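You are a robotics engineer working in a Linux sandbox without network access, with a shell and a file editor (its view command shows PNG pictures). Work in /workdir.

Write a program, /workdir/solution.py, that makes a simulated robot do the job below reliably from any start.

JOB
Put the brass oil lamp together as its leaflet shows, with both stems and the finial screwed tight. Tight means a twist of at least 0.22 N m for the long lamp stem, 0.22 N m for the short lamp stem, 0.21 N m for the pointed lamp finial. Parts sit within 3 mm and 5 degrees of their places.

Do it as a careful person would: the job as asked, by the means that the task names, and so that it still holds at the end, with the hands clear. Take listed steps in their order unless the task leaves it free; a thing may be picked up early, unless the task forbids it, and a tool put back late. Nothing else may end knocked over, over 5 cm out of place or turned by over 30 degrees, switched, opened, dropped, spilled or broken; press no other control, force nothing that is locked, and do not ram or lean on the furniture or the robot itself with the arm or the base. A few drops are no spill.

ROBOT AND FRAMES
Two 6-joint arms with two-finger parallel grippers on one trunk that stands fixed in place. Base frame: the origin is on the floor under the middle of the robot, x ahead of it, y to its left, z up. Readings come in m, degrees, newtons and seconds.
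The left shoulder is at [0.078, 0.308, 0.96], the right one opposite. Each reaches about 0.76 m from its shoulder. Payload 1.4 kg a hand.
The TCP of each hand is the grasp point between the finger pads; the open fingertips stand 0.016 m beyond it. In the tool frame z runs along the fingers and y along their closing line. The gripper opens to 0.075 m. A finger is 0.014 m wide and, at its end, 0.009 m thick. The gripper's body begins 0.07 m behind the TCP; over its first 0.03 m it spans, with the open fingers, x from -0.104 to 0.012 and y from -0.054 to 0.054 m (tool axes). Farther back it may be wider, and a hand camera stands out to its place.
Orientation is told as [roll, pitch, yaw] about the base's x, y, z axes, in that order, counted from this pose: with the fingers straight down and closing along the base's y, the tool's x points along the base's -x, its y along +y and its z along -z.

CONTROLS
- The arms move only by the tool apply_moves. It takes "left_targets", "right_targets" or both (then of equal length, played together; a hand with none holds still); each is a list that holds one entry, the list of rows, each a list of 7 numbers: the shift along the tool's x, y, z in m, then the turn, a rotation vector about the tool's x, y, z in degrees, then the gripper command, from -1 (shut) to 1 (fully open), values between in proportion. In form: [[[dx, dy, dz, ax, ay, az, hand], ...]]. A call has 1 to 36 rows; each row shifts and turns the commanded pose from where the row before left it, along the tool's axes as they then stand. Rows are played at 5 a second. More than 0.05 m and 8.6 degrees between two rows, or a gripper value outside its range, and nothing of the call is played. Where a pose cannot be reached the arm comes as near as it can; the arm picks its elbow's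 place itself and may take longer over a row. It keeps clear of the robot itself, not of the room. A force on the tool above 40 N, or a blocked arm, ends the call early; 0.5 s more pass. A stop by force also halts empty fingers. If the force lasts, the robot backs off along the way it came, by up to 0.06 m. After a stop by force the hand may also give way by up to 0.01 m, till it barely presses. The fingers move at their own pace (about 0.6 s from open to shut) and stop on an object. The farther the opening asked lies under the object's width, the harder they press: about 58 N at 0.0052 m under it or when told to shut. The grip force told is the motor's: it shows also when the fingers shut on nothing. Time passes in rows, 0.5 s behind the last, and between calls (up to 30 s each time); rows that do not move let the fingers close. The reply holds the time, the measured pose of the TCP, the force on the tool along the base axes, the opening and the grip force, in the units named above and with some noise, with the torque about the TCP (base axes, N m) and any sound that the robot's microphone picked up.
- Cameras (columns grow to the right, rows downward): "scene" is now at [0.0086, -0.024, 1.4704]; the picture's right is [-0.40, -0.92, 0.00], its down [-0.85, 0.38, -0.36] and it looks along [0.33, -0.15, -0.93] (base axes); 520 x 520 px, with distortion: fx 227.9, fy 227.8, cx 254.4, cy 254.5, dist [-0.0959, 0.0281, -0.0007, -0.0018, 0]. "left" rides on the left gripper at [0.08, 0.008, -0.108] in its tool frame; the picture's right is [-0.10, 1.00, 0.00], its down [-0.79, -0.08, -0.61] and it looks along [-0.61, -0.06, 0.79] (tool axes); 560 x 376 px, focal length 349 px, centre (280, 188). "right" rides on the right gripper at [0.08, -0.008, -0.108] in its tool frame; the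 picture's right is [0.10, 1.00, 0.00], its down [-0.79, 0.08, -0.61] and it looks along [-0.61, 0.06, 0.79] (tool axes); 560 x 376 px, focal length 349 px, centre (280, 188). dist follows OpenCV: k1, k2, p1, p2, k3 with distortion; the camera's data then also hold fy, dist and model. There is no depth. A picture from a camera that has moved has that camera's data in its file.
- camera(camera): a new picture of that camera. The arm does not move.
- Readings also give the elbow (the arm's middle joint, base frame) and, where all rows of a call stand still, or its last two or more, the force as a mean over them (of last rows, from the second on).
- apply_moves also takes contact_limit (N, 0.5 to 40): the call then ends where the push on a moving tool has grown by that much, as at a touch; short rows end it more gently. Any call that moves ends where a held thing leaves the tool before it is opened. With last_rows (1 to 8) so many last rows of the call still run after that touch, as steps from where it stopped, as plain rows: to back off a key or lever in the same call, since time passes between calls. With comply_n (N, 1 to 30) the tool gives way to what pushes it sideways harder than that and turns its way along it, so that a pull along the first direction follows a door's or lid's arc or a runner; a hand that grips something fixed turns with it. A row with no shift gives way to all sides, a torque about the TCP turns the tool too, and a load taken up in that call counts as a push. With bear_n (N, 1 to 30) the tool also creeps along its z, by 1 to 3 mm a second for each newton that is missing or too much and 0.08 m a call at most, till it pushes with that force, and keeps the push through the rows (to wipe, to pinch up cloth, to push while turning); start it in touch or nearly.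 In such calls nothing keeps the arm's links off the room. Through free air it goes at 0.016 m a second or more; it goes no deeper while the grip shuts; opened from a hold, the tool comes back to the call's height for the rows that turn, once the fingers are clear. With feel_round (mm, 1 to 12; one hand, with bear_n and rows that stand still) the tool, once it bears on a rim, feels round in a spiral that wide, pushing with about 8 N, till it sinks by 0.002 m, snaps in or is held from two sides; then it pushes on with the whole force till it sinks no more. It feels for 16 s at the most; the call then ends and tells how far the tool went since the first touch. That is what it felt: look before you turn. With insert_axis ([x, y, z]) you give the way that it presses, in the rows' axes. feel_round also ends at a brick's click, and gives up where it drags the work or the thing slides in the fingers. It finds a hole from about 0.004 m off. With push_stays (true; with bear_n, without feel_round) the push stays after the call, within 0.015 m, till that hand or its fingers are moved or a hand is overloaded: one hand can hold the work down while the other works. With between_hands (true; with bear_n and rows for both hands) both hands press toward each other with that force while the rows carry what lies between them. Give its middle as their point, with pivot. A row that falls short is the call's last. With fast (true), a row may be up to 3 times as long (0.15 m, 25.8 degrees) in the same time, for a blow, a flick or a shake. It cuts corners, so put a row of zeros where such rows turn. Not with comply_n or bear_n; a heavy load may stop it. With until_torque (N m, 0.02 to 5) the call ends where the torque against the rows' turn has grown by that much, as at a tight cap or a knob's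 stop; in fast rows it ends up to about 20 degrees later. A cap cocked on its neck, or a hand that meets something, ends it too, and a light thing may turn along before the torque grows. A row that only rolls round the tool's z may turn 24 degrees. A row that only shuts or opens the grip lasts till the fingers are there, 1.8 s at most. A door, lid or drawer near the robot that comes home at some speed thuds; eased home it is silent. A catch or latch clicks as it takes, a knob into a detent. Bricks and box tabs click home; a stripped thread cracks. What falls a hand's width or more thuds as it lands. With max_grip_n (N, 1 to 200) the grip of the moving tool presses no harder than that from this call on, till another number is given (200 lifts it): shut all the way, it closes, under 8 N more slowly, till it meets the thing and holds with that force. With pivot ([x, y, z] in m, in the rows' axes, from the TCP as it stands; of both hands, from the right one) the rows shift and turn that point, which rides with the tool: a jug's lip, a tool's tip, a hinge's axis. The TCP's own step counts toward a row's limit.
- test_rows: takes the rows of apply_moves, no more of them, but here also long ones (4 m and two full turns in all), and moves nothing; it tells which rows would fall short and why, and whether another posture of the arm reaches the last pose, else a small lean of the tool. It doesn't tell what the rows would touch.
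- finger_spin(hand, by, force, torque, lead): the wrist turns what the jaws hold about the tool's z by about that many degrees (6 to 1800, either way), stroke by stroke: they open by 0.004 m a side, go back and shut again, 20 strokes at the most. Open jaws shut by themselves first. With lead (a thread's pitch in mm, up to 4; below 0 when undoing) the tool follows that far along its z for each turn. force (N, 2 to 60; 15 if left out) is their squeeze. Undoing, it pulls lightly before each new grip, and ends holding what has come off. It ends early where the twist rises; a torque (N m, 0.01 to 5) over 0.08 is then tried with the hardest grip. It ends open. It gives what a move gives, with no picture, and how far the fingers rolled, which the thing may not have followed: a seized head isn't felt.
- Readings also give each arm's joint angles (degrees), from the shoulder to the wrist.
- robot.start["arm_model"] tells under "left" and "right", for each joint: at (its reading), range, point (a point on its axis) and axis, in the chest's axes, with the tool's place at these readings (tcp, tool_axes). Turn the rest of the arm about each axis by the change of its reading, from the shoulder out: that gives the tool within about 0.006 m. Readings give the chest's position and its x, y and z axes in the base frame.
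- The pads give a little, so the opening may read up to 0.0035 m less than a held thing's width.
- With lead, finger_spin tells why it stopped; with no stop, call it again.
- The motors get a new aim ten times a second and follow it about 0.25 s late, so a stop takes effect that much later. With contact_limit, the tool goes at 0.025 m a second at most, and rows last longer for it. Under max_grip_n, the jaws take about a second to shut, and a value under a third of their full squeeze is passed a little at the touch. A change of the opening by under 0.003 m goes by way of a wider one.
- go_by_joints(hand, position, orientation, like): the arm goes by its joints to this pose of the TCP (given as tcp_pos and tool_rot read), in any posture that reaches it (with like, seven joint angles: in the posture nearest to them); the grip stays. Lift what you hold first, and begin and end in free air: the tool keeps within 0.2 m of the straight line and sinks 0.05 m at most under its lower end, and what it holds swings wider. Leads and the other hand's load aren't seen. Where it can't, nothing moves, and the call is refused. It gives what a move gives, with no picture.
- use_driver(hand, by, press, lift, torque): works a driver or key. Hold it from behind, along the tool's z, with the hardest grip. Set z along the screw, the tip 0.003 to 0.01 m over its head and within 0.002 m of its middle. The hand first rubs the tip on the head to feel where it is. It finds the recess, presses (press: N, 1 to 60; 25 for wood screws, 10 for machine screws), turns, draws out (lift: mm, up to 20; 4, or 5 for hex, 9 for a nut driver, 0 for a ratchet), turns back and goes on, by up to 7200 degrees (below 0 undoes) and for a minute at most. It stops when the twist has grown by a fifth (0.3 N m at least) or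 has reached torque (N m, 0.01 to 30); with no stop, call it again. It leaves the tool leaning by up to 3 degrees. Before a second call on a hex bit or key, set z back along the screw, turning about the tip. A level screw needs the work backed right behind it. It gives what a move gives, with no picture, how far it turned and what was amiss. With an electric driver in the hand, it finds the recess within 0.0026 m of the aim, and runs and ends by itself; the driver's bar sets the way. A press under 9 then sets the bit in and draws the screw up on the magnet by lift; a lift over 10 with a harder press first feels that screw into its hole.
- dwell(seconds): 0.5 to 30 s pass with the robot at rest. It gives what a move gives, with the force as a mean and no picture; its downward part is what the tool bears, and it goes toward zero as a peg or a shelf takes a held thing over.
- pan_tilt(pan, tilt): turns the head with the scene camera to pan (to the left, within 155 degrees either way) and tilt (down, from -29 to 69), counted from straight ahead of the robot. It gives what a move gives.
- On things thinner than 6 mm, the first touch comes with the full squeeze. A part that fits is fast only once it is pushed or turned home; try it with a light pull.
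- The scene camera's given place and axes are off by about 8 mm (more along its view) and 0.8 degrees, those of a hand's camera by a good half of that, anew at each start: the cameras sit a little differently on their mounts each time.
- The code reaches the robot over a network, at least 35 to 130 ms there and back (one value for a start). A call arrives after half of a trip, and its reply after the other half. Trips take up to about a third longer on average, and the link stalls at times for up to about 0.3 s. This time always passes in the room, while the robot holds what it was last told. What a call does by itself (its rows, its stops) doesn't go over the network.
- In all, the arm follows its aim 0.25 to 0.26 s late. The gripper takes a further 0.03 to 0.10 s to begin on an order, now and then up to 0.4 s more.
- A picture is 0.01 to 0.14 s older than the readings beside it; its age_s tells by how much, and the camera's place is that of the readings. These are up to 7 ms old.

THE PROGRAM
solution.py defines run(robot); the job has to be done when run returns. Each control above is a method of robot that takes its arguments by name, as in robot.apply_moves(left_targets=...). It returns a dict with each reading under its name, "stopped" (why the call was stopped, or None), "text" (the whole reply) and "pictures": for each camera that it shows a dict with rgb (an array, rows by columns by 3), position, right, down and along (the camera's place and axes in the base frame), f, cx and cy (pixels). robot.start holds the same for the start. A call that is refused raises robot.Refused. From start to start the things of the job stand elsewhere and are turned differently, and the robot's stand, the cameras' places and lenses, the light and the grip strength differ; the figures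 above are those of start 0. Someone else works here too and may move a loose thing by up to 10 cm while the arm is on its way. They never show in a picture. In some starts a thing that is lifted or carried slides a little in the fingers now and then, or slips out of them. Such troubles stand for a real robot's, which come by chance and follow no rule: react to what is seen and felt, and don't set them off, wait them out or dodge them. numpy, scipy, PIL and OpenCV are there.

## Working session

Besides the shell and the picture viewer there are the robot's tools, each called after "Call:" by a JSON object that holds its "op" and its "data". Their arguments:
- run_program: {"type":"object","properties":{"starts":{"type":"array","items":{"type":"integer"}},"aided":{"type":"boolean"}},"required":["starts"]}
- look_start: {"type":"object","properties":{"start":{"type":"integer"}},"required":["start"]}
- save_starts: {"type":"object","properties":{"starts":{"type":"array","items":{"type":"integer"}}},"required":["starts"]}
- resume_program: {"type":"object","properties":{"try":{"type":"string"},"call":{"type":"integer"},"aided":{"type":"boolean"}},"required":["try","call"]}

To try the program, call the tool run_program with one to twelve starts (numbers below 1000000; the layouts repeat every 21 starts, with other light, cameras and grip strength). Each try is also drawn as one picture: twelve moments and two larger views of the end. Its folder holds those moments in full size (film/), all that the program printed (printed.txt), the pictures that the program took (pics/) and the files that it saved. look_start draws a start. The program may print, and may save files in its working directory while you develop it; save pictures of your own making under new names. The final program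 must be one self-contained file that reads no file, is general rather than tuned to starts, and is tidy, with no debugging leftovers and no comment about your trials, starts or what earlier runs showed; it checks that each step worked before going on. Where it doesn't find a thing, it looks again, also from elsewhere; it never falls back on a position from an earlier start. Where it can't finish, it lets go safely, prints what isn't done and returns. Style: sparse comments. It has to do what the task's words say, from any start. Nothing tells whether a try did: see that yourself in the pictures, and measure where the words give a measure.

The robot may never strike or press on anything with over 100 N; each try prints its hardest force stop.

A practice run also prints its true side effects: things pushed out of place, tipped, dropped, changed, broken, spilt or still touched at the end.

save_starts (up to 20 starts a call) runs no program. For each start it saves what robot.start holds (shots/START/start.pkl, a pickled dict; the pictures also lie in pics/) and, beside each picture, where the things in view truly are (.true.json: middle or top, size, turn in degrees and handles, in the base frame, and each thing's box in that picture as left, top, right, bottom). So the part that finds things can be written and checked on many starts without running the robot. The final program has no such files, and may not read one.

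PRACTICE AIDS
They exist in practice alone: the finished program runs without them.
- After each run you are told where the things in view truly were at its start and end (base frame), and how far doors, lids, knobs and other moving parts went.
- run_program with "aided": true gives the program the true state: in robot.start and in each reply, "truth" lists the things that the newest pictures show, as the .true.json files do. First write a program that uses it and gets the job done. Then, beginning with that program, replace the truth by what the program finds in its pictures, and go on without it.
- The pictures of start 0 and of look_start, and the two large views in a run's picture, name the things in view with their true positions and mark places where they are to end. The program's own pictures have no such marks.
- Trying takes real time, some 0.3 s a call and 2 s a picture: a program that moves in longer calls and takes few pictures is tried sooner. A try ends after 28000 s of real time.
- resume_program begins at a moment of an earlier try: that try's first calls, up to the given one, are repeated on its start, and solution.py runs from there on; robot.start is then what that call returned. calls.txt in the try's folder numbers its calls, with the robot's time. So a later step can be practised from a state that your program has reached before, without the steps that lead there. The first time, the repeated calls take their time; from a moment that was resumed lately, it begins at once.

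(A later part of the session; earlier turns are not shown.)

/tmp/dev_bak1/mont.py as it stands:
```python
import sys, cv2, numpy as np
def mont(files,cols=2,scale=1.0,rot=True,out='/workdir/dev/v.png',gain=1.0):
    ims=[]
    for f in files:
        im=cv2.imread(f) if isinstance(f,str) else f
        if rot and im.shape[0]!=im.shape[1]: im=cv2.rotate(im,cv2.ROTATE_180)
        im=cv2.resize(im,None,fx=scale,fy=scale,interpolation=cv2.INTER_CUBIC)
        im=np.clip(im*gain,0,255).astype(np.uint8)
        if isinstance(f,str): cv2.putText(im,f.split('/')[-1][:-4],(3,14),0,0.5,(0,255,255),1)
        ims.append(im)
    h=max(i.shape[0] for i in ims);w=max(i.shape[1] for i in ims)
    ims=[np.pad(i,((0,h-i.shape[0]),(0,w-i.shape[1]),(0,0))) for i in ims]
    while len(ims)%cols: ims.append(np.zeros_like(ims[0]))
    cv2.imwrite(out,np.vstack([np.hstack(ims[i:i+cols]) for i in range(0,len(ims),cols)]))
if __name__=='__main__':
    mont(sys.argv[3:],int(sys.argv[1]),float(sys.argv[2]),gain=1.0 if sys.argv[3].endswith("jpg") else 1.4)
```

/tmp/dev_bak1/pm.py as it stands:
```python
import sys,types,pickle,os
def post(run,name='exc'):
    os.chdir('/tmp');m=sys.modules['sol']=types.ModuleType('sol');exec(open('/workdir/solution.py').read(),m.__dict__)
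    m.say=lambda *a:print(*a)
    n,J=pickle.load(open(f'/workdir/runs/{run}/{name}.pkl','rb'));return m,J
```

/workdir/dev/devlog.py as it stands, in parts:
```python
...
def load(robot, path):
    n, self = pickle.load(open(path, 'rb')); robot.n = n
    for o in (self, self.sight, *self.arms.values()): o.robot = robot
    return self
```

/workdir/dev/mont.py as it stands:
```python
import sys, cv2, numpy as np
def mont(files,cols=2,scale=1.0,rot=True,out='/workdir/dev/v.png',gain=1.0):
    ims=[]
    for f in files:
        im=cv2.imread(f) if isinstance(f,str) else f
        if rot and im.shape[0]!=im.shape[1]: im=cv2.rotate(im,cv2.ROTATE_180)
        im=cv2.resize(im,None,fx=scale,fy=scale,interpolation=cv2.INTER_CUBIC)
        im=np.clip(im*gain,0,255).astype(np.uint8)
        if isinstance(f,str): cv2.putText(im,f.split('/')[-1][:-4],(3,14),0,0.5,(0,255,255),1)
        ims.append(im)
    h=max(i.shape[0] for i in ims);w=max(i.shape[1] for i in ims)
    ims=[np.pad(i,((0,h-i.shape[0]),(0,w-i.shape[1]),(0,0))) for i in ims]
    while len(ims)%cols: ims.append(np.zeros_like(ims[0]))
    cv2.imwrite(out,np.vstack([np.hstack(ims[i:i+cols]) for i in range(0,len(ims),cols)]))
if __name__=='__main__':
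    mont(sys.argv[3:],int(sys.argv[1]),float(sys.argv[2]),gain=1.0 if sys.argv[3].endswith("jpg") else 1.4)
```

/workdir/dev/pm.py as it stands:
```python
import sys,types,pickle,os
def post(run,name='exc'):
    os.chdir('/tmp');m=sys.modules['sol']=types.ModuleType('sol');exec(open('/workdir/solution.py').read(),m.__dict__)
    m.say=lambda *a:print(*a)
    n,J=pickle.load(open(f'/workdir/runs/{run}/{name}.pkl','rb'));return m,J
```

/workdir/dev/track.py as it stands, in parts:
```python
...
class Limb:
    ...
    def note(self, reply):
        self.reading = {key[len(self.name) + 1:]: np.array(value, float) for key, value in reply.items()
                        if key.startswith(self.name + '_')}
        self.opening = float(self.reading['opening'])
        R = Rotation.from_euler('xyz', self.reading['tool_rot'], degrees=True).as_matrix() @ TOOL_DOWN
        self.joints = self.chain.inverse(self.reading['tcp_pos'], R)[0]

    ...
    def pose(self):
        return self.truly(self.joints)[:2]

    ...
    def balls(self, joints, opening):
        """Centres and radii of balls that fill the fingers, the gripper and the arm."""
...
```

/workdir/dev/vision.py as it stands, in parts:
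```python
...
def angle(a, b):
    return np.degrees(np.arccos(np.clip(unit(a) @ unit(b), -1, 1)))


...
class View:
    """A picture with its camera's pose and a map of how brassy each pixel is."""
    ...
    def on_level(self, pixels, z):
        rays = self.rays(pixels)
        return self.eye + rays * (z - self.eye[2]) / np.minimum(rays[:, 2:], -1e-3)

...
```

View /workdir/dev/v.png

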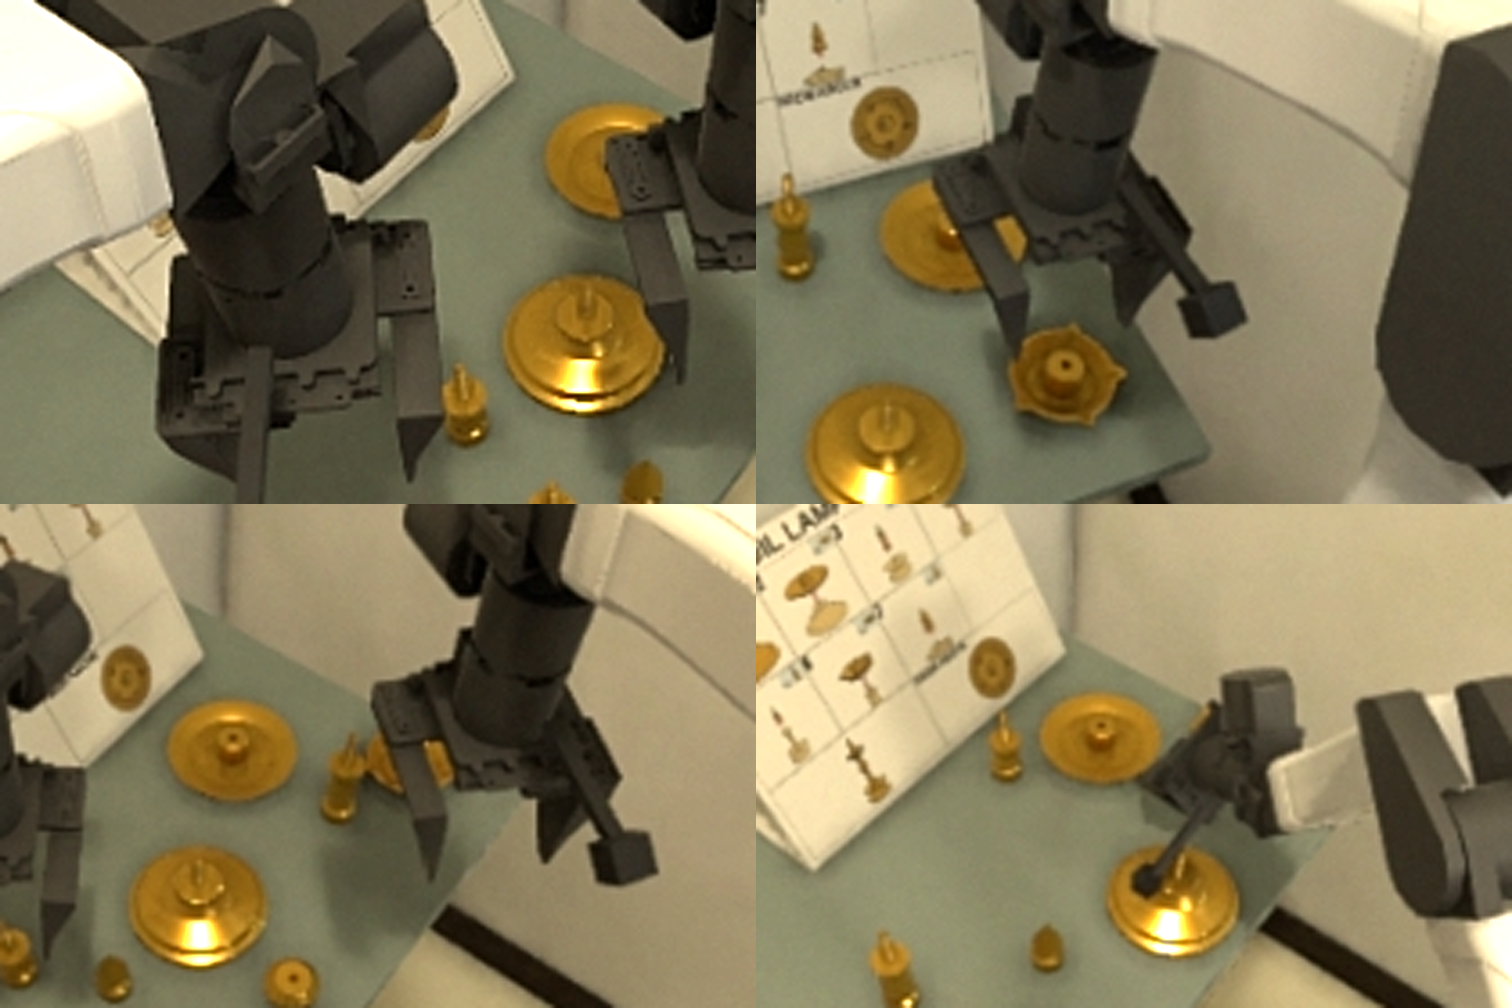

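```bash
cd /workdir/runs; sed -n 19,30p 026_start4/log.txt | cut -c1-190; echo; grep -n -A22 "^pick drip" 026_start11/log.txt | sed -n '1,8p;19,38p'| cut -c1-190; echo; sed -n '/CHECKPOINT short/,$p' 026_start18/log.txt | head -48 | cut -c1-190
```

```text
pick drip dish right 0 (np.int64(45),)
[23] look right [ 0.5 -0.8  0.5] [-0.1 -0.2  0.1] drip 0.85/314 bead 0.69/31 
[25] look right [0.2 0.1 0.4] [-0.1 -0.1  0. ] drip 0.86/440 
      miss [('drip dish', array([ 10.4, 412. ]), False)]
[27] look right [0. 0. 0.] [0. 0. 0.]  
TROUBLE the drip dish has been moved
[28] look scene [-0.1  0.3 -1. ] [-0.  -0.1 -0.1] lamp 0.82/59 long 0.87/33 bead 0.74/14 shor 0.74/28 oil  0.43/13 fini 0.91/21 
[30] look scene [-0.1  0.2 -0.8] [-0.  -0.1  0. ] lamp 0.82/60 drip 0.93/74 long 0.81/35 bead 0.82/14 shor 0.76/28 oil  0.87/28 fini 0.91/21 ['FRESH drip dish']
pick drip dish right 0 (np.int64(50),)
[33] look right [-0.1 -0.2  0. ] [-0.1 -0.   0.1] drip 0.86/370 bead 0.84/23 
[35] look right [ 0.  -0.2 -0. ] [-0.1 -0.  -0. ] drip 0.79/481 
[37] look right [ 0.2 -0.1  0.2] [-0.  -0.1 -0. ] drip 0.66/523 

29:pick drip dish right 0 (np.int64(50),)
30-[36] look right [0.2 0.3 0.7] [ 0.  -0.1  0. ] drip 0.85/378 
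31-[38] look right [0.7 0.3 1.7] [ 0.  -0.2  0. ] drip 0.82/511 
32-      miss [('drip dish', array([ 62.8, 690. ]), False)]
33-[40] look right [0. 0. 0.] [0. 0. 0.]  
34-TROUBLE the drip dish has been moved
35-[42] look scene [-0.1  0.3 -0.5] [-0.1 -0.   0.1] lamp 0.80/72 drip 0.90/53 long 0.81/44 bead 0.97/24 shor 0.86/35 oil  0.84/6 fini 0.90/22 ['FRESH drip dish']
36-[43] look scene [ 0.   0.1 -0.1] [-0.  0.  0.] lamp 0.82/71 drip 0.89/54 long 0.82/44 bead 0.96/24 shor 0.89/34 oil  0.67/7 fini 0.85/22 
47-[60] look right [-0.  -0.9 -0.3] [-0.1  0.1 -0. ] drip 0.81/416 oil  0.98/32 
48-[62] look right [ 0.5 -0.4  0.5] [ 0.  -0.1 -0.1] drip 0.73/581 
49-[64] look right [0.  0.3 0.3] [ 0. -0.  0.] drip 0.69/616 
50-[69] shut t=121 tcp [697.  -41.1 760.4] aim- [-6.7 -2.5 -4.7] [-0.8  1.8 -0.2] F [8.3 3.2 0.9] M [0.02, 0.09, 0.0] op 30.3 g 59.3
51-      in hand [ 6.3 -0.  -0.3] lean 51.9 side 0.1 op 30.3
52-[71] look right [-0.1 -0.   0.1] [0. 0. 0.] drip 0.61/629 
53-      in hand [ 3.9 -0.   0.8] lean 51.9 side 0.4 op 30.2
54-      miss [('drip dish', array([ 32., 584.]), False)]
55-      reseat [ 0.2  0.4 -5.5] 0.0 0.7527958702408739
56-[73] look right [2.5 0.9 1.4] [ 0.3 -0.6 -0.4] lamp 0.87/26 drip 0.75/593 long 0.92/109 shor 0.95/48 
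57-      in hand [ 7.8 -0.1  4.4] lean 53.6 side 0.1 op 29.5
58-[74] look scene [-0.1 -0.9 -0.1] [ 0.1 -0.  -0. ] lamp 0.84/28 drip 0.83/29 long 0.82/44 bead 0.98/24 shor 0.89/34 oil  0.72/21 
59-[78] look right [0.9 1.4 0.8] [ 0.3 -0.3  0.2] lamp 0.92/25 drip 0.76/598 long 0.92/97 shor 0.91/47 
60-      in hand [ 7.8 -0.1  4.6] lean 53.6 side 0.2 op 29.5
61-   TAP [6.4 2.6 9.2] [11.4  2.6  0.4] [-5.5 -3.7  5.9]
62-   TAP [ 5.4 -0.4  8.3] [11.6  0.3  0.2] [-7.  -5.3  6.2]
63-   TAP [3.1 0.3 3.6] [8.7 0.3 0.2] [-6.6 -3.6  3.3]
64-   TAP [2.8 0.2 2.4] [7.8 0.6 0.2] [-5.2 -3.8  3. ]
65-[87] look right [0.7 0.5 0.5] [ 0.2 -0.2 -0. ] lamp 0.88/32 drip 0.61/647 long 0.94/99 shor 0.91/46 
66-      in hand [ 7.8 -0.   4.7] lean 56.3 side 0.0 op 29.9

CHECKPOINT short 208
[209] look scene [-0.   0.1 -0.4] [-0. -0.  0.] lamp 0.86/32 drip 0.86/60 shor 0.71/11 fini 0.90/29 
pick short stem right -5 (np.int64(40),)
[212] look right [ 0.2 -0.  -0.1] [ 0.  -0.  -0.1] lamp 0.97/44 drip 0.71/121 long 0.91/91 bead 0.95/9 shor 0.92/172 
[214] look right [-0.2  0.  -0. ] [-0.   0.   0.1] lamp 0.90/91 drip 0.72/154 long 0.84/38 shor 0.88/219 
[216] look right [-0.  -0.2 -0. ] [-0.   0.   0.1] lamp 0.55/140 drip 0.67/182 shor 0.81/281 
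[218] shut t=362 tcp [515.8  45.2 776.3] aim- [ 1.2 -0.  -0. ] [ 0.2 -0.2 -0.2] F [-5.9 -4.5  3.7] M [-0.04, -0.04, 0.02] op 33.1 g 55.6
      in hand [-3.1  0.   2.6] lean 39.7 side -0.1 op 33.1
  [219] TRUE MOVE short lamp stem [0.516, 0.044, 0.777] [0.518, 0.031, 0.778] 0
      miss [('short stem', array([ 21.6, 254. ]), False)]
      reseat [ -9.1 -12.1 -18.4] 11.999994823205215 0.843227029745801
[220] look right [ 0.8 -0.9 -0.5] [-0.1 -0.1 -0.2] lamp 0.92/69 drip 0.70/143 shor 0.84/241 
      in hand [16.6 -5.9 24.2] lean 39.1 side 5.8 op 34.7
      miss [('short stem', array([  5.1, 195. ]), False)]
      shaken
      reseat [-8.9 -2.3  2.7] 5.968840654181606 0.7777551671253616
[222] look right [-0. -0.  0.] [-0. -0.  0.] shor 0.78/175 
      in hand [17.7 -0.  24.7] lean 40.3 side 0.2 op 6.7
TROUBLE the short stem has slipped
  [224] TEXT heard: thud
[225] look scene [0.3 0.5 0.3] [-0.1  0.1  0. ] lamp 0.89/27 drip 0.86/66 bead 0.73/18 shor 0.87/34 fini 0.87/29 ['FRESH short stem']
[226] look scene [0.1 0.2 0.1] [-0.  0.  0.] lamp 0.89/27 drip 0.85/66 bead 0.73/18 shor 0.86/34 fini 0.86/29 
[228] look right [-0.4 -0.3 -0.1] [-0.2  0.   0. ] lamp 0.90/98 drip 0.85/123 long 0.86/43 bead 0.90/24 shor 0.92/118 
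[230] look right [ 0.9 -0.2 -0. ] [ 0.1 -0.  -0.3] lamp 0.84/59 drip 0.81/86 long 0.98/17 shor 0.94/99 fini 0.96/68 
      miss [('oil dish', array([0., 8.]), False)]
[231] look scene [0.  0.1 0. ] [-0.  0. -0.] shor 0.72/12 
      short stem mid [298.1 124.  747.1] tilt [-54.6 -17.4] True true ([0.296, 0.122, 0.747], -73.0, 90)
pick short stem right 0 (np.int64(70), np.int64(180))
[234] look right [ 0.6 -0.3 -0.1] [-0.  -0.1 -0.1] lamp 0.93/87 drip 0.88/101 long 0.72/37 shor 0.95/118 fini 0.94/41 
[236] look right [-0.7  0.3  0.1] [0.  0.  0.1] lamp 0.91/77 drip 0.87/61 shor 0.95/131 
TROUBLE the arm fell short
[239] look scene [ 0.1 -0.1  0.2] [ 0.  0. -0.] bead 0.92/13 oil  0.63/24 
[240] look scene [ 0.1 -0.1  0.2] [ 0.  0. -0.] bead 0.93/13 oil  0.63/25 
[242] look right [-0.4 -0.3 -0.1] [-0.1  0.1  0. ] lamp 0.93/87 drip 0.83/154 long 0.90/56 bead 0.89/32 shor 0.91/124 
[244] look right [ 0.3 -0.4  0.2] [-0.  -0.1 -0.2] lamp 0.96/76 drip 0.70/123 shor 0.94/104 
[245] look scene [ 0.  -0.   0.1] [-0.   0.   0.1] lamp 0.87/17 drip 0.88/38 bead 0.95/18 shor 0.85/33 
      short stem mid [297.4 123.4 747. ] tilt [-54.6 -17.3] True true ([0.296, 0.122, 0.747], -73.0, 90)
pick short stem right 0 (np.int64(70), np.int64(180))
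[248] look right [ 0.7 -0.3  0.1] [-0.1 -0.1 -0.1] lamp 0.96/102 drip 0.87/105 long 0.77/37 shor 0.96/124 fini 0.87/19 
[250] look right [-0.9  0.2  0.1] [0.  0.1 0.1] lamp 0.90/108 drip 0.89/64 shor 0.96/131 
TROUBLE the arm fell short
[253] look scene [ 0.1 -0.   0.1] [ 0.  0. -0.] bead 0.93/12 oil  0.73/26 
[254] look scene [ 0.1 -0.1  0.1] [ 0.  0. -0.] bead 0.94/12 oil  0.69/26 
[256] look right [-0.2 -0.  -0. ] [-0.  0.  0.] lamp 0.93/89 drip 0.72/134 long 0.98/22 shor 0.92/108 
[258] look right [-0.1  0.  -0. ] [-0.  0. -0.] lamp 0.77/163 drip 0.80/171 long 0.94/47 bead 0.96/6 shor 0.92/124 fini 0.88/11 
[259] look scene [ 0.1 -0.  -0. ] [0. 0. 0.] lamp 0.85/28 drip 0.89/65 bead 0.95/18 shor 0.85/34 oil  0.85/26 
      short stem mid [297.3 123.5 746.2] tilt [-54.4 -17.8] True true ([0.296, 0.122, 0.747], -73.0, 90)
pick short stem right 0 (np.int64(70), np.int64(180))
```

```bash
cd /workdir/dev; python3 - <<'EOF'
import pickle,numpy as np
def show(run,ns,h='right'):
    calls=pickle.load(open(f'/workdir/runs/{run}/calls.pkl','rb'))
    for n in ns:
        k,kw,r,t=calls[n-1]
        if k!='apply_moves': continue
        print(n,r['time_s'],len(kw.get(h+'_targets',[[]])[0]),r.get(h+'_tcp_pos'),r.get(h+'_tool_rot'),r.get(h+'_joint angles'),'F',r[h+'_force'],'op',r[h+'_opening'],r[h+'_grasp_force'],[l[:230] for l in r['text'].split('\n') if 'reach' in l or 'heard' in l],(r['stopped'] or '')[:150], t[4]['centre'] if '18' in run else '')
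show('026_start18',[217,218,219,221,223,224,237,251]);print()
calls=pickle.load(open('/workdir/runs/026_start18/calls.pkl','rb'))
show('026_start18',[i+1 for i,c in enumerate(calls) if i>270 and (c[2]['stopped'] or 'reach' in c[2]['text'])][:7]);print()
calls=pickle.load(open('/workdir/runs/026_start5/calls.pkl','rb'))
show('026_start5',[i+1 for i,c in enumerate(calls) if 'out of reach' in c[2]['text']])
show('026_start4',[24,26]);show('026_start11',[37,39])
EOF
grep "put down" ../runs/026_start18/log.txt | head -4; python3 mont.py 3 0.9 ../runs/026_start18/d{216,220,222}.jpg ../runs/026_start4/d0{25,27,37}.jpg
```

```text
217 360.9 3 [0.5145, 0.0416, 0.7775] [-0.9, -38.9, 32.2] [37.9, 53.8, 0.0, 79.3, 8.2, 94.5, 4.4] F [-4.0, -4.0, 0.8] op 0.0537 0.1 []  [0.515, 0.044, 0.777]
218 362.1 2 [0.5144, 0.0424, 0.7774] [-0.9, -38.8, 32.1] [38.0, 53.9, 0.0, 79.1, 8.4, 94.6, 4.6] F [-5.9, -4.5, 3.7] op 0.0331 55.6 []  [0.516, 0.044, 0.777]
219 363.4 3 [0.5121, 0.0414, 0.8074] [-1.1, -37.6, 32.3] [38.0, 50.9, 0.0, 76.8, 15.0, 94.6, 4.6] F [1.1, -0.2, -3.3] op 0.0347 0.0 []  [0.518, 0.031, 0.778]
221 367.8 13 [0.4105, 0.127, 1.023] [5.5, -34.7, 42.4] [49.8, 54.3, 0.0, 18.2, 72.4, 88.7, 6.0] F [-2.4, -3.9, -2.8] op 0.0067 55.9 []  [0.406, 0.131, 0.991]
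223 370.8 8 [0.4105, 0.1271, 1.0239] [5.5, -34.8, 42.4] [49.8, 54.3, 0.0, 18.1, 72.4, 88.7, 6.0] F [-0.9, -3.2, -2.9] op 0.0067 55.9 []  [0.406, 0.131, 0.992]
224 372.1 2 [0.4144, 0.1315, 1.029] [5.9, -36.6, 42.1] [49.7, 55.2, 0.0, 15.7, 72.1, 88.7, 6.1] F [-1.9, -1.2, 0.0] op 0.0554 0.1 ['heard: thud']  [0.296, 0.122, 0.747]
237 386.9 6 [0.2898, 0.111, 0.7783] [-1.9, -18.1, 18.6] [62.1, 50.3, 0.0, 78.4, 39.3, 103.8, 42.3] F [-0.8, -0.2, 1.7] op 0.0545 0.0 ["right hand out of reach, approached as far as the arm can: row 4 (row 4: the arm would meet the robot's body; short by 0.006 m and 0.0 degrees)"]  [0.296, 0.122, 0.747]
251 403.4 5 [0.2897, 0.1185, 0.7806] [-1.4, -19.1, 17.8] [62.7, 50.7, 0.0, 77.1, 39.4, 104.4, 43.5] F [-2.3, -5.4, 1.2] op 0.0545 0.0 ["right hand out of reach, approached as far as the arm can: row 3 (row 3: the arm would meet the robot's body; short by 0.011 m and 0.0 degrees)"]  [0.296, 0.122, 0.747]

275 456.2 7 [0.2863, 0.0256, 0.7565] [0.4, -19.0, 119.1] [53.5, 39.7, 0.0, 103.9, 28.7, 72.6, -64.5] F [-0.6, 0.9, 1.2] op 0.0327 55.7 [] stopped in row 7 (right hand): the force on the tool changed by as much as was asked; the commanded pose now lies on the row's line, as far along as t [0.283, 0.028, 0.747]
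296 485.4 23 [0.2428, 0.013, 0.8191] [29.4, -30.2, 32.5] [48.8, 15.0, 0.0, 137.3, -8.9, 69.6, 15.0] F [3.0, -2.0, 13.0] op 0.0333 56.0 [] stopped in row 21 (right hand): the force on the tool passed its limit at 55 N (the readings are from after the stop) (hand on the robot's body); the  [0.244, 0.02, 0.819]
298 489.4 7 [0.2339, 0.0131, 0.8211] [31.0, -29.1, 32.3] [49.2, 14.4, 0.0, 137.9, -8.4, 68.2, 15.9] F [4.3, -0.7, 14.0] op 0.0332 55.7 [] stopped in row 4 (right hand): the force on the tool passed its limit at 56 N (the readings are from after the stop) (hand on the robot's body); the c [0.235, 0.021, 0.819]
300 492.8 7 [0.2341, 0.0134, 0.8217] [31.2, -29.0, 32.1] [49.1, 14.3, 0.0, 137.8, -8.3, 68.0, 16.0] F [0.6, 0.2, 1.4] op 0.0332 55.9 [] stopped in row 1 (right hand): the arm was blocked (hand on the robot's body); the commanded pose is now the measured one [0.235, 0.021, 0.819]
302 496.2 7 [0.2342, 0.0134, 0.8217] [31.1, -29.0, 32.1] [49.1, 14.3, 0.0, 137.8, -8.3, 68.1, 16.0] F [2.4, 0.4, 1.7] op 0.0332 55.9 ["right hand out of reach, approached as far as the arm can: row 1 (row 1: the arm would meet the robot's body; short by 0.003 m and 2.0 degrees)"]  [0.235, 0.021, 0.818]
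304 499.6 7 [0.2342, 0.0134, 0.8216] [31.1, -29.0, 32.1] [49.1, 14.3, 0.0, 137.8, -8.3, 68.1, 16.0] F [2.0, 0.0, 2.5] op 0.0332 56.3 ["right hand out of reach, approached as far as the arm can: row 1 (row 1: the arm would meet the robot's body; short by 0.004 m and 3.0 degrees)"]  [0.235, 0.021, 0.818]
306 503.3 7 [0.2342, 0.0133, 0.8216] [31.1, -29.0, 32.1] [49.1, 14.3, 0.0, 137.8, -8.3, 68.1, 16.0] F [2.0, 0.3, 2.6] op 0.0332 56.0 ["right hand out of reach, approached as far as the arm can: row 1 (row 1: the arm would meet the robot's body; short by 0.004 m and 3.0 degrees)"]  [0.235, 0.021, 0.818]

513 973.6 2 [0.466, -0.1743, 1.0118] [-2.1, -41.2, 20.8] [17.4, 5.9, 0.0, 98.1, 34.8, 89.9, -2.6] F [0.5, -1.3, -0.2] op 0.0514 0.1 ["right hand out of reach, approached as far as the arm can: row 1 (row 1: the arm can't take that pose from this posture; short by 0.0 m and 3.0 degrees)"]  
24 51.5 4 [0.7168, -0.2198, 0.7949] [-0.6, -50.4, 7.8] [7.0, 67.9, 0.0, 53.7, 8.0, 90.0, -0.5] F [-11.4, -1.0, 1.5] op 0.0501 0.0 []  
26 54.0 7 [0.7727, -0.2097, 0.8166] [-0.3, -60.1, 7.8] [7.2, 81.3, 0.0, 28.2, 10.4, 89.7, -0.3] F [-4.0, -1.0, 14.8] op 0.0501 0.1 []  
37 74.8 4 [0.6941, -0.0626, 0.7912] [3.7, -53.2, 18.7] [19.8, 71.3, 0.0, 49.7, 5.9, 87.1, 0.6] F [-12.0, -3.9, 1.8] op 0.0501 0.0 []  
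39 77.6 9 [0.7374, -0.0496, 0.7944] [4.4, -60.0, 18.0] [19.5, 89.0, 0.0, 17.7, 13.3, 87.0, 0.8] F [-2.9, -0.2, 9.0] op 0.0501 0.1 []  
put down [262.   72.5 746.1] [ 0.5 -0.9  0. ] (np.int64(-180), np.float64(0.0))
put down [275.   25.  728.8] [0. 0. 1.] (np.int64(70), np.float64(0.0))
put down [275.   25.  728.8] [0. 0. 1.] (np.int64(70), np.float64(0.0))
put down [275.   25.  728.8] [0. 0. 1.] (np.int64(70), np.float64(0.0))
```

View /workdir/dev/v.png

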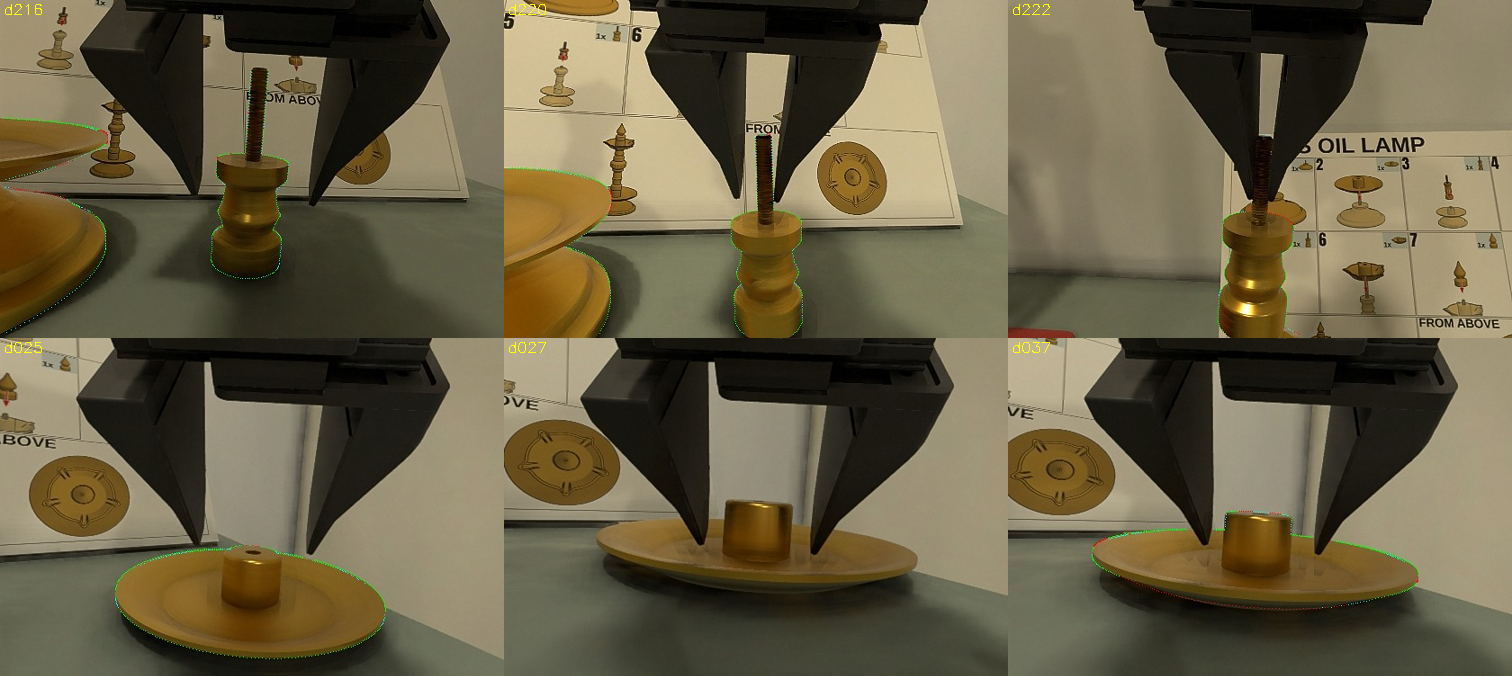

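```bash
cd /workdir/dev; cat > g6.py <<'EOF'
from pm import *
import numpy as np
run=sys.argv[1];m,J=post(run,sys.argv[2]);S=J.sight;arm=J.arms[sys.argv[4] if len(sys.argv)>4 else 'right']
calls=pickle.load(open(f'/workdir/runs/{run}/calls.pkl','rb'))
print('offsets',np.degrees(arm.estimate.x[arm.offsets]),'table',S.table)
h=arm.name
for n in map(int,sys.argv[3].split(',')):
    k,kw,r,t=calls[n-1]
    if k!='apply_moves': continue
    arm.note(r);p,R=arm.pose();c,rad=arm.balls(arm.joints,arm.opening);low=c[:,2]<1.0;k=np.where(low,c[:,0]-rad,9)[:-4].argmin()
    rows=np.array(kw[h+'_targets'][0])
    print(n,'read',r[h+'_tcp_pos'],r[h+'_tool_rot'],'true',p*1000,'lean %.1f'%m.angle(R[:,2],-m.UP),'J',np.degrees(arm.joints),'F',r[h+'_force'],'sum',rows[:,:3].sum(0)*1000,rows[:,3:6].sum(0),'cam z %.1f'%((c[-11,2]-S.table)*1000),'minx',k,c[k]*1000,rad[k])
EOF
python3 g6.py 026_start4 long 21,22,24,26,31,34,36,38,39,40; python3 g6.py 026_start18 short 237,251,296,298,302 | cut -c1-100,190-330; python3 - <<'EOF'
from u1 import *
st=pickle.load(open(f'/workdir/shots/0/start.pkl','rb'));v=View(st['pictures']['scene'])
for z in (0.88,0.9,0.92): print(z,v.on_level([(64,355),(350,238),(403,307),(78,467)],z)[:,:2].tolist())
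print(v.on_level([(115,378),(345,275)],0.96))
EOF
```

```text
offsets [-0.6  0.1  0.4  4.2 -0.2  0.3] table 0.7364142131039759
21 read [0.6755, -0.2232, 0.8329] [-0.5, -49.9, 8.0] true [ 670.9 -229.8  824.2] lean 45.3 J [ 7.1 53.3 59.1 17.7  0.2 -0.6] F [-8.7, -0.6, 0.7] sum [ -36.  -267.5   69.6] [ 41.2 -13.2  57.3] cam z 111.3 minx 43 [ 532.1 -254.8  847.7] 0.019
22 read [0.6756, -0.2226, 0.8332] [-0.8, -49.9, 8.1] true [ 671.  -229.2  824.5] lean 45.3 J [ 7.2 53.3 59.  17.7 -0.1 -0.6] F [-0.7, 0.8, 0.8] sum [0. 0. 0.] [0. 0. 0.] cam z 111.6 minx 43 [ 532.1 -253.9  848. ] 0.019
24 read [0.7168, -0.2198, 0.7949] [-0.6, -50.4, 7.8] true [ 712.8 -226.6  786.1] lean 45.8 J [ 7.  67.9 40.  21.7  0.  -0.5] F [-11.4, -1.0, 1.5] sum [ 5.   1.2 56.6] [-0.1  0.1  0.1] cam z 72.0 minx 45 [ 572.1 -242.   985.1] 0.04
26 read [0.7727, -0.2097, 0.8166] [-0.3, -60.1, 7.8] true [ 771.6 -216.7  804.9] lean 55.4 J [ 7.2 81.5 14.1 24.3  0.2 -0.3] F [-4.0, -1.0, 14.8] sum [ 3.7  0.2 35.7] [-0.2  0.5 -0. ] cam z 66.9 minx 46 [ 551.3 -242.7  994.3] 0.04
31 read [0.6788, -0.2271, 0.8275] [-0.5, -54.7, 7.5] true [ 675.1 -233.5  817.7] lean 50.1 J [ 6.7 52.6 65.4  7.4  0.2 -0.5] F [-2.6, -1.0, 2.0] sum [-255.7  495.6  317.2] [-32.1 -41.7 -43.9] cam z 92.9 minx 43 [ 534.6 -257.5  829.3] 0.019
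34 read [0.7225, -0.2213, 0.793] [-0.6, -55.4, 7.6] true [ 719.4 -228.   782.9] lean 50.8 J [ 6.8 66.7 46.4 11.5  0.1 -0.5] F [-11.0, -1.7, 1.9] sum [ 4.6  0.3 55.2] [ 0.  -0.   0.1] cam z 56.5 minx 46 [ 520.5 -249.5  999.6] 0.04
36 read [0.7469, -0.2178, 0.7717] [-0.4, -54.9, 7.6] true [ 744.2 -224.6  761.6] lean 50.3 J [ 6.8 77.9 28.1 19.1  0.3 -0.5] F [-11.9, -1.7, 3.6] sum [ 3.2  1.7 35. ] [-0.1  0.4  0. ] cam z 36.4 minx 47 [ 498.7 -251.9  999.6] 0.04
38 read [0.7519, -0.2149, 0.7704] [-0.4, -55.0, 7.8] true [ 749.4 -221.8  760.2] lean 50.4 J [ 7.  80.5 23.  21.5  0.3 -0.5] F [-12.8, -1.2, 2.5] sum [-1.3  1.7  4.4] [0.  0.2 0. ] cam z 34.8 minx 47 [ 501.6 -250.2  994.1] 0.04
39 read [0.7514, -0.2144, 0.7704] [0.0, -54.7, 7.2] true [ 748.8 -221.3  760.3] lean 50.1 J [ 7.  80.7 22.5 22.1  0.1 -0.1] F [-9.5, -1.5, 1.8] sum [0. 0. 0.] [0. 0. 0.] cam z 35.6 minx 47 [ 501.8 -249.7  994.4] 0.04
40 read [0.7431, -0.2119, 0.7936] [-0.1, -51.9, 7.2] true [ 739.9 -219.   784.2] lean 47.3 J [ 7.4 77.6 21.5 29.  -0.3  0.1] F [13.8, 2.0, -6.1] sum [-32.7   1.  -21. ] [-0.1 -0.4  0.1] cam z 66.5 minx 46 [ 546.8 -241.4  999.3] 0.04
offsets [-0.4  0.  -0.1 -1.5  1.6 -0. ] table 0.7294686192143833
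237 read [0.2898, 0.111, 0.7783] [-1.9, -18.1, 18.6] true [290.4 114.8 772.9] lean 18.2 J [ 62.1  50 z 127.8 minx 43 [178.6  70.6 857.3] 0.019
251 read [0.2897, 0.1185, 0.7806] [-1.4, -19.1, 17.8] true [290.3 122.3 775.1] lean 19.1 J [ 62.7  5m z 128.0 minx 43 [176.8  78.3 857.4] 0.019
296 read [0.2428, 0.013, 0.8191] [29.4, -30.2, 32.5] true [242.6  16.2 818.9] lean 42.3 J [ 48.8  1540.4] cam z 127.2 minx 43 [ 172.9 -107.4  856.7] 0.019
298 read [0.2339, 0.0131, 0.8211] [31.0, -29.1, 32.3] true [233.7  16.3 820.9] lean 42.7 J [ 49.2  1.8] cam z 129.9 minx 43 [ 166.5 -108.5  859.4] 0.019
302 read [0.2342, 0.0134, 0.8217] [31.1, -29.0, 32.1] true [234.   16.6 821.5] lean 42.7 J [ 49.2  1] cam z 130.7 minx 43 [ 166.5 -108.   860.1] 0.019
0.88 [[0.16052608078945646, 0.42905271229505004], [0.1517337067169401, -0.3929655963159195], [-0.07985974957179981, -0.41904694835201284], [-0.08242654466379572, 0.4303006557611189]]
0.9 [[0.15537953333723908, 0.41370539819291424], [0.14688500391487572, -0.3804667617523721], [-0.07686314558901526, -0.4056645991530964], [-0.07934298962775928, 0.4149110671513249]]
0.92 [[0.15023298588502174, 0.39835808409077833], [0.14203630111281135, -0.3679679271888247], [-0.07386654160623071, -0.39228224995417993], [-0.07625943459172282, 0.3995214785415309]]
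[[ 0.05  0.27  0.96]
 [ 0.05 -0.28  0.96]]
```

```bash
cd /workdir/dev && cat b.sh && wc -l vision.py shapes.py motion.py track.py finder.py hands.py job.py devlog.py devrun.py && cat hands.py
```

```text
#!/bin/bash
cd /workdir/dev; python3 build.py vision.py shapes.py motion.py track.py finder.py hands.py job.py devlog.py devrun.py "$@"; cd ..; python3 -c "import ast;ast.parse(open('solution.py').read())"; python3 -m pyflakes solution.py 2>/dev/null | head
  299 vision.py
   20 shapes.py
   81 motion.py
  191 track.py
  363 finder.py
  177 hands.py
  584 job.py
   56 devlog.py
   10 devrun.py
 1781 total
from finder import *


class Trouble(Exception):
    """A step did not work; it may be tried again."""


class NoWay(Trouble):
    """The arm cannot get to a pose."""


class Lost(Trouble):
    """A step cannot be done."""


class Arm(Limb):
    """Moves one arm through true poses."""

    def __init__(self, robot, name, estimate):
        super().__init__(robot.start, name, estimate)
        self.robot, self.aim, self.grip = robot, self.joints, 1.0
        self.lead = np.zeros(6)
        self.calibrated = False
        side = np.sign(self.chain.base[1])
        self.home = self.chain.base + [0.12, 0.19 * side, 0.02], attitude(50 * side, 10)

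    def drive(self, path, **options):
        """Plays a row for each set of joint readings; tells whether a stop that was asked for came."""
        corners = np.vstack([self.aim, np.clip(path + self.lead, self.chain.low + 0.01, self.chain.high - 0.01)])
        path = np.vstack([np.linspace(a, b, int(n) + 2)[1:]
                          for a, b, n in zip(corners, corners[1:], self.paces(corners, 0.04, 8))])
        p, R = self.chain.forward(np.vstack([self.aim, path]))[:2]
        back = np.swapaxes(R[:-1], 1, 2)
        rows = np.c_[np.einsum('nij,nj->ni', back, np.diff(p, axis=0)), np.degrees(rotvec(back @ R[1:])),
                     np.full(len(path), self.grip)]
        for k in range(0, len(rows), 36):
            self.reply = self.robot.apply_moves(**{self.name + '_targets': [rows[k:k + 36].tolist()]}, **options)
            self.note(self.reply)
            self.aim = path[k:k + 36][-1]
            if 'out of reach' in self.reply['text']:
                self.aim = self.joints
                raise NoWay('the arm fell short')
            if self.reply['stopped']:
                self.aim = self.joints
                if 'as far along as the tool got' in self.reply['stopped']:
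                    way = np.linspace(corners[0], corners[-1], 200)
                    self.aim = way[np.linalg.norm(self.chain.forward(way)[0] - self.reading['tcp_pos'], axis=1).argmin()]
                if 'by as much as was asked' in self.reply['stopped'] or 'by the amount asked' in self.reply['stopped']:
                    return True
                raise Trouble(self.reply['stopped'])
        return False

    def paces(self, corners, step, turn_step):
        """How many steps lie between each set of joint readings and the next."""
        p, R = self.chain.forward(corners)[:2]
        turns = np.maximum(np.linalg.norm(rotvec(R[1:] @ np.swapaxes(R[:-1], 1, 2)), axis=1),
                           np.abs(np.diff(corners, axis=0)).max(axis=1) / 1.5)
        return np.maximum(np.linalg.norm(np.diff(p, axis=0), axis=1) / step, np.degrees(turns) / turn_step)

    def spaced(self, corners, step=0.03, turn_step=7.0):
        """Joint readings along straight stretches between corners, eased at both ends."""
        corners = np.array(corners)
        s = np.linspace(0, len(corners) - 1, 20 * len(corners))
        fine = np.column_stack([np.interp(s, np.arange(len(corners)), column) for column in corners.T])
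        done = np.r_[0, np.cumsum(self.paces(fine, step, turn_step) + 1e-9)]
        n = int(done[-1]) + 2
        pace = np.cumsum(np.minimum(1, 0.4 * np.minimum(np.arange(n + 1) + 1, n + 1 - np.arange(n + 1))))
        return np.column_stack([np.interp(pace * done[-1] / pace[-1], done, column) for column in fine.T])

    def line(self, p, R, step=0.015, **options):
        return self.drive(self.solve(*between(self.pose(), (p, R), step, 4))[0], **options)

    def through(self, points, R):
        self.drive(self.solve(np.array(points), np.array([R] * len(points)))[0])

    def sink(self, by):
        p, R = self.aimed()
        self.through(p - np.linspace(0, by, 5)[1:, None] * UP, R)

    def aimed(self):
        return self.truly(self.aim - self.lead)[:2]

    def nudge(self, p, R):
        """Goes to a pose nearby, allowing for how far the arm has come to rest off its aim."""
        self.lead = np.clip(self.lead + 0.75 * (self.aim - self.lead - self.joints), -0.12, 0.12)
        self.drive(self.spaced([self.aim - self.lead, self.solve(p, R)[0]], 0.012, 4))

    def settle(self, p, R, within=0.001):
        for _ in range(4):
            if np.linalg.norm(self.pose()[0] - p) < within:
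                return
            self.nudge(p, R)

    def jaws(self, opening, force=200):
        """Opens to a width in m, or shuts on whatever is there with a force."""
        self.grip = np.clip(2 * opening / FULL_OPENING - 1, -1, 1)
        self.drive([self.aim - self.lead] * 2, max_grip_n=force)


class Room:
    """Knows what the arms must keep clear of, and finds ways round it."""

    TRUNK_FRONT = 0.125

    def __init__(self, sight):
        self.sight, self.random = sight, np.random.default_rng(1)

    def gaps(self, arm, joints, opening, target=None, load=True, without=()):
        """The least distance between the arm with its load and anything else, for each set of joint readings."""
        centres, radii = arm.balls(joints, opening)
        fingers = np.arange(len(radii)) < 2 * len(FINGER_BALLS)
        trunk = np.maximum(centres[..., 0] - self.TRUNK_FRONT, np.abs(centres[..., 1]) - 0.36)
        trunk = np.maximum(trunk, centres[..., 2] - 0.98)
        trunk[..., -4:] = 1
        gap = np.minimum(trunk, self.sight.fixed_gap(centres)) - radii
        bodies = {part: part.body() for part in self.sight.parts
                  if part.parent and part is not arm.held and part not in without}
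        for part, body in bodies.items():
            gap = np.minimum(gap, body.gap(centres) - radii + (part is target) * fingers)
        gap = gap.min(axis=-1)
        if arm.held and load:
            p, R = arm.pose()
            skin = (arm.held.body().skin() - p) @ R
            p, R = arm.truly(joints)[:2]
            skin = p[..., None, :] + skin @ np.swapaxes(R, -1, -2)
            gap = np.minimum(gap, self.sight.fixed_gap(skin).min(axis=-1))
            for body in bodies.values():
                gap = np.minimum(gap, body.gap(skin).min(axis=-1) - 0.002)
        return gap

    def route(self, arm, goal, margin):
        """Corners of a free way from the arm's readings to the goal, or None."""
        ends = np.array([arm.joints, goal])
        end_gaps, end_places = self.gaps(arm, ends, arm.opening), arm.chain.forward(ends)[0]

        def clear(joints):
            away = np.linalg.norm(arm.chain.forward(joints)[0][:, None] - end_places, axis=2)
            return self.gaps(arm, joints, arm.opening) > np.minimum(margin, (end_gaps + 0.3 * away).min(axis=1)) - 0.006

        @cache
        def free(a, b):
            return clear(arm.spaced(nodes[[a, b]], 0.012, 5)).all()

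        nodes = ends
        if free(0, 1):
            return ends
        n = 700
        blend, spread = np.clip(self.random.uniform(-0.4, 1.4, (n, 1)), 0, 1), self.random.uniform(0.15, 1, (n, 1))
        p, R = arm.truly(ends[0] + blend * (goal - ends[0]))[:2]
        vias, slack = arm.solve(p + self.random.normal(1.1 * UP, 1, (n, 3)) * 0.13 * spread,
                                turn(self.random.normal(0, 0.25, (n, 3)) * spread) @ R)
        nodes = np.vstack([ends, vias[(slack > 2) & clear(vias)][:350]])
        cost = np.sum(((nodes[:, None] - nodes) * [1, 1, 1, 0.5, 0.5, 0.3]) ** 2, axis=2) + 0.02
        for _ in range(150):
            way, ahead = [0], dijkstra(cost, indices=1, return_predecessors=True)[1]
            while way[-1] != 1 and ahead[0] >= 0:
                way.append(ahead[way[-1]])
            blocked = [(a, b) for a, b in zip(way, way[1:]) if not free(a, b)]
            for a, b in blocked:
                cost[a, b] = cost[b, a] = np.inf
            if way[-1] == 1 and not blocked:
                corners = [0]
                while corners[-1] != 1:
                    corners.append(next(b for b in way[::-1] if free(corners[-1], b)))
                return nodes[corners]
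        say('NOWAY', end_gaps * 1000, len(nodes), np.degrees(ends)); self.failed = ends, margin  #dev

    def go(self, arm, p, R):
        goal, slack = arm.solve(p, R)
        if slack < 0:
            raise NoWay('a pose is out of reach')
        for share in (1, 0.6):
            corners = self.route(arm, goal, share * (0.025 if arm.calibrated else 0.05))
            if corners is not None:
                arm.lead = np.zeros(6)
                return arm.drive(arm.spaced([arm.aim, *corners[1:]]))
        raise NoWay('there is no free way for the arm')
```

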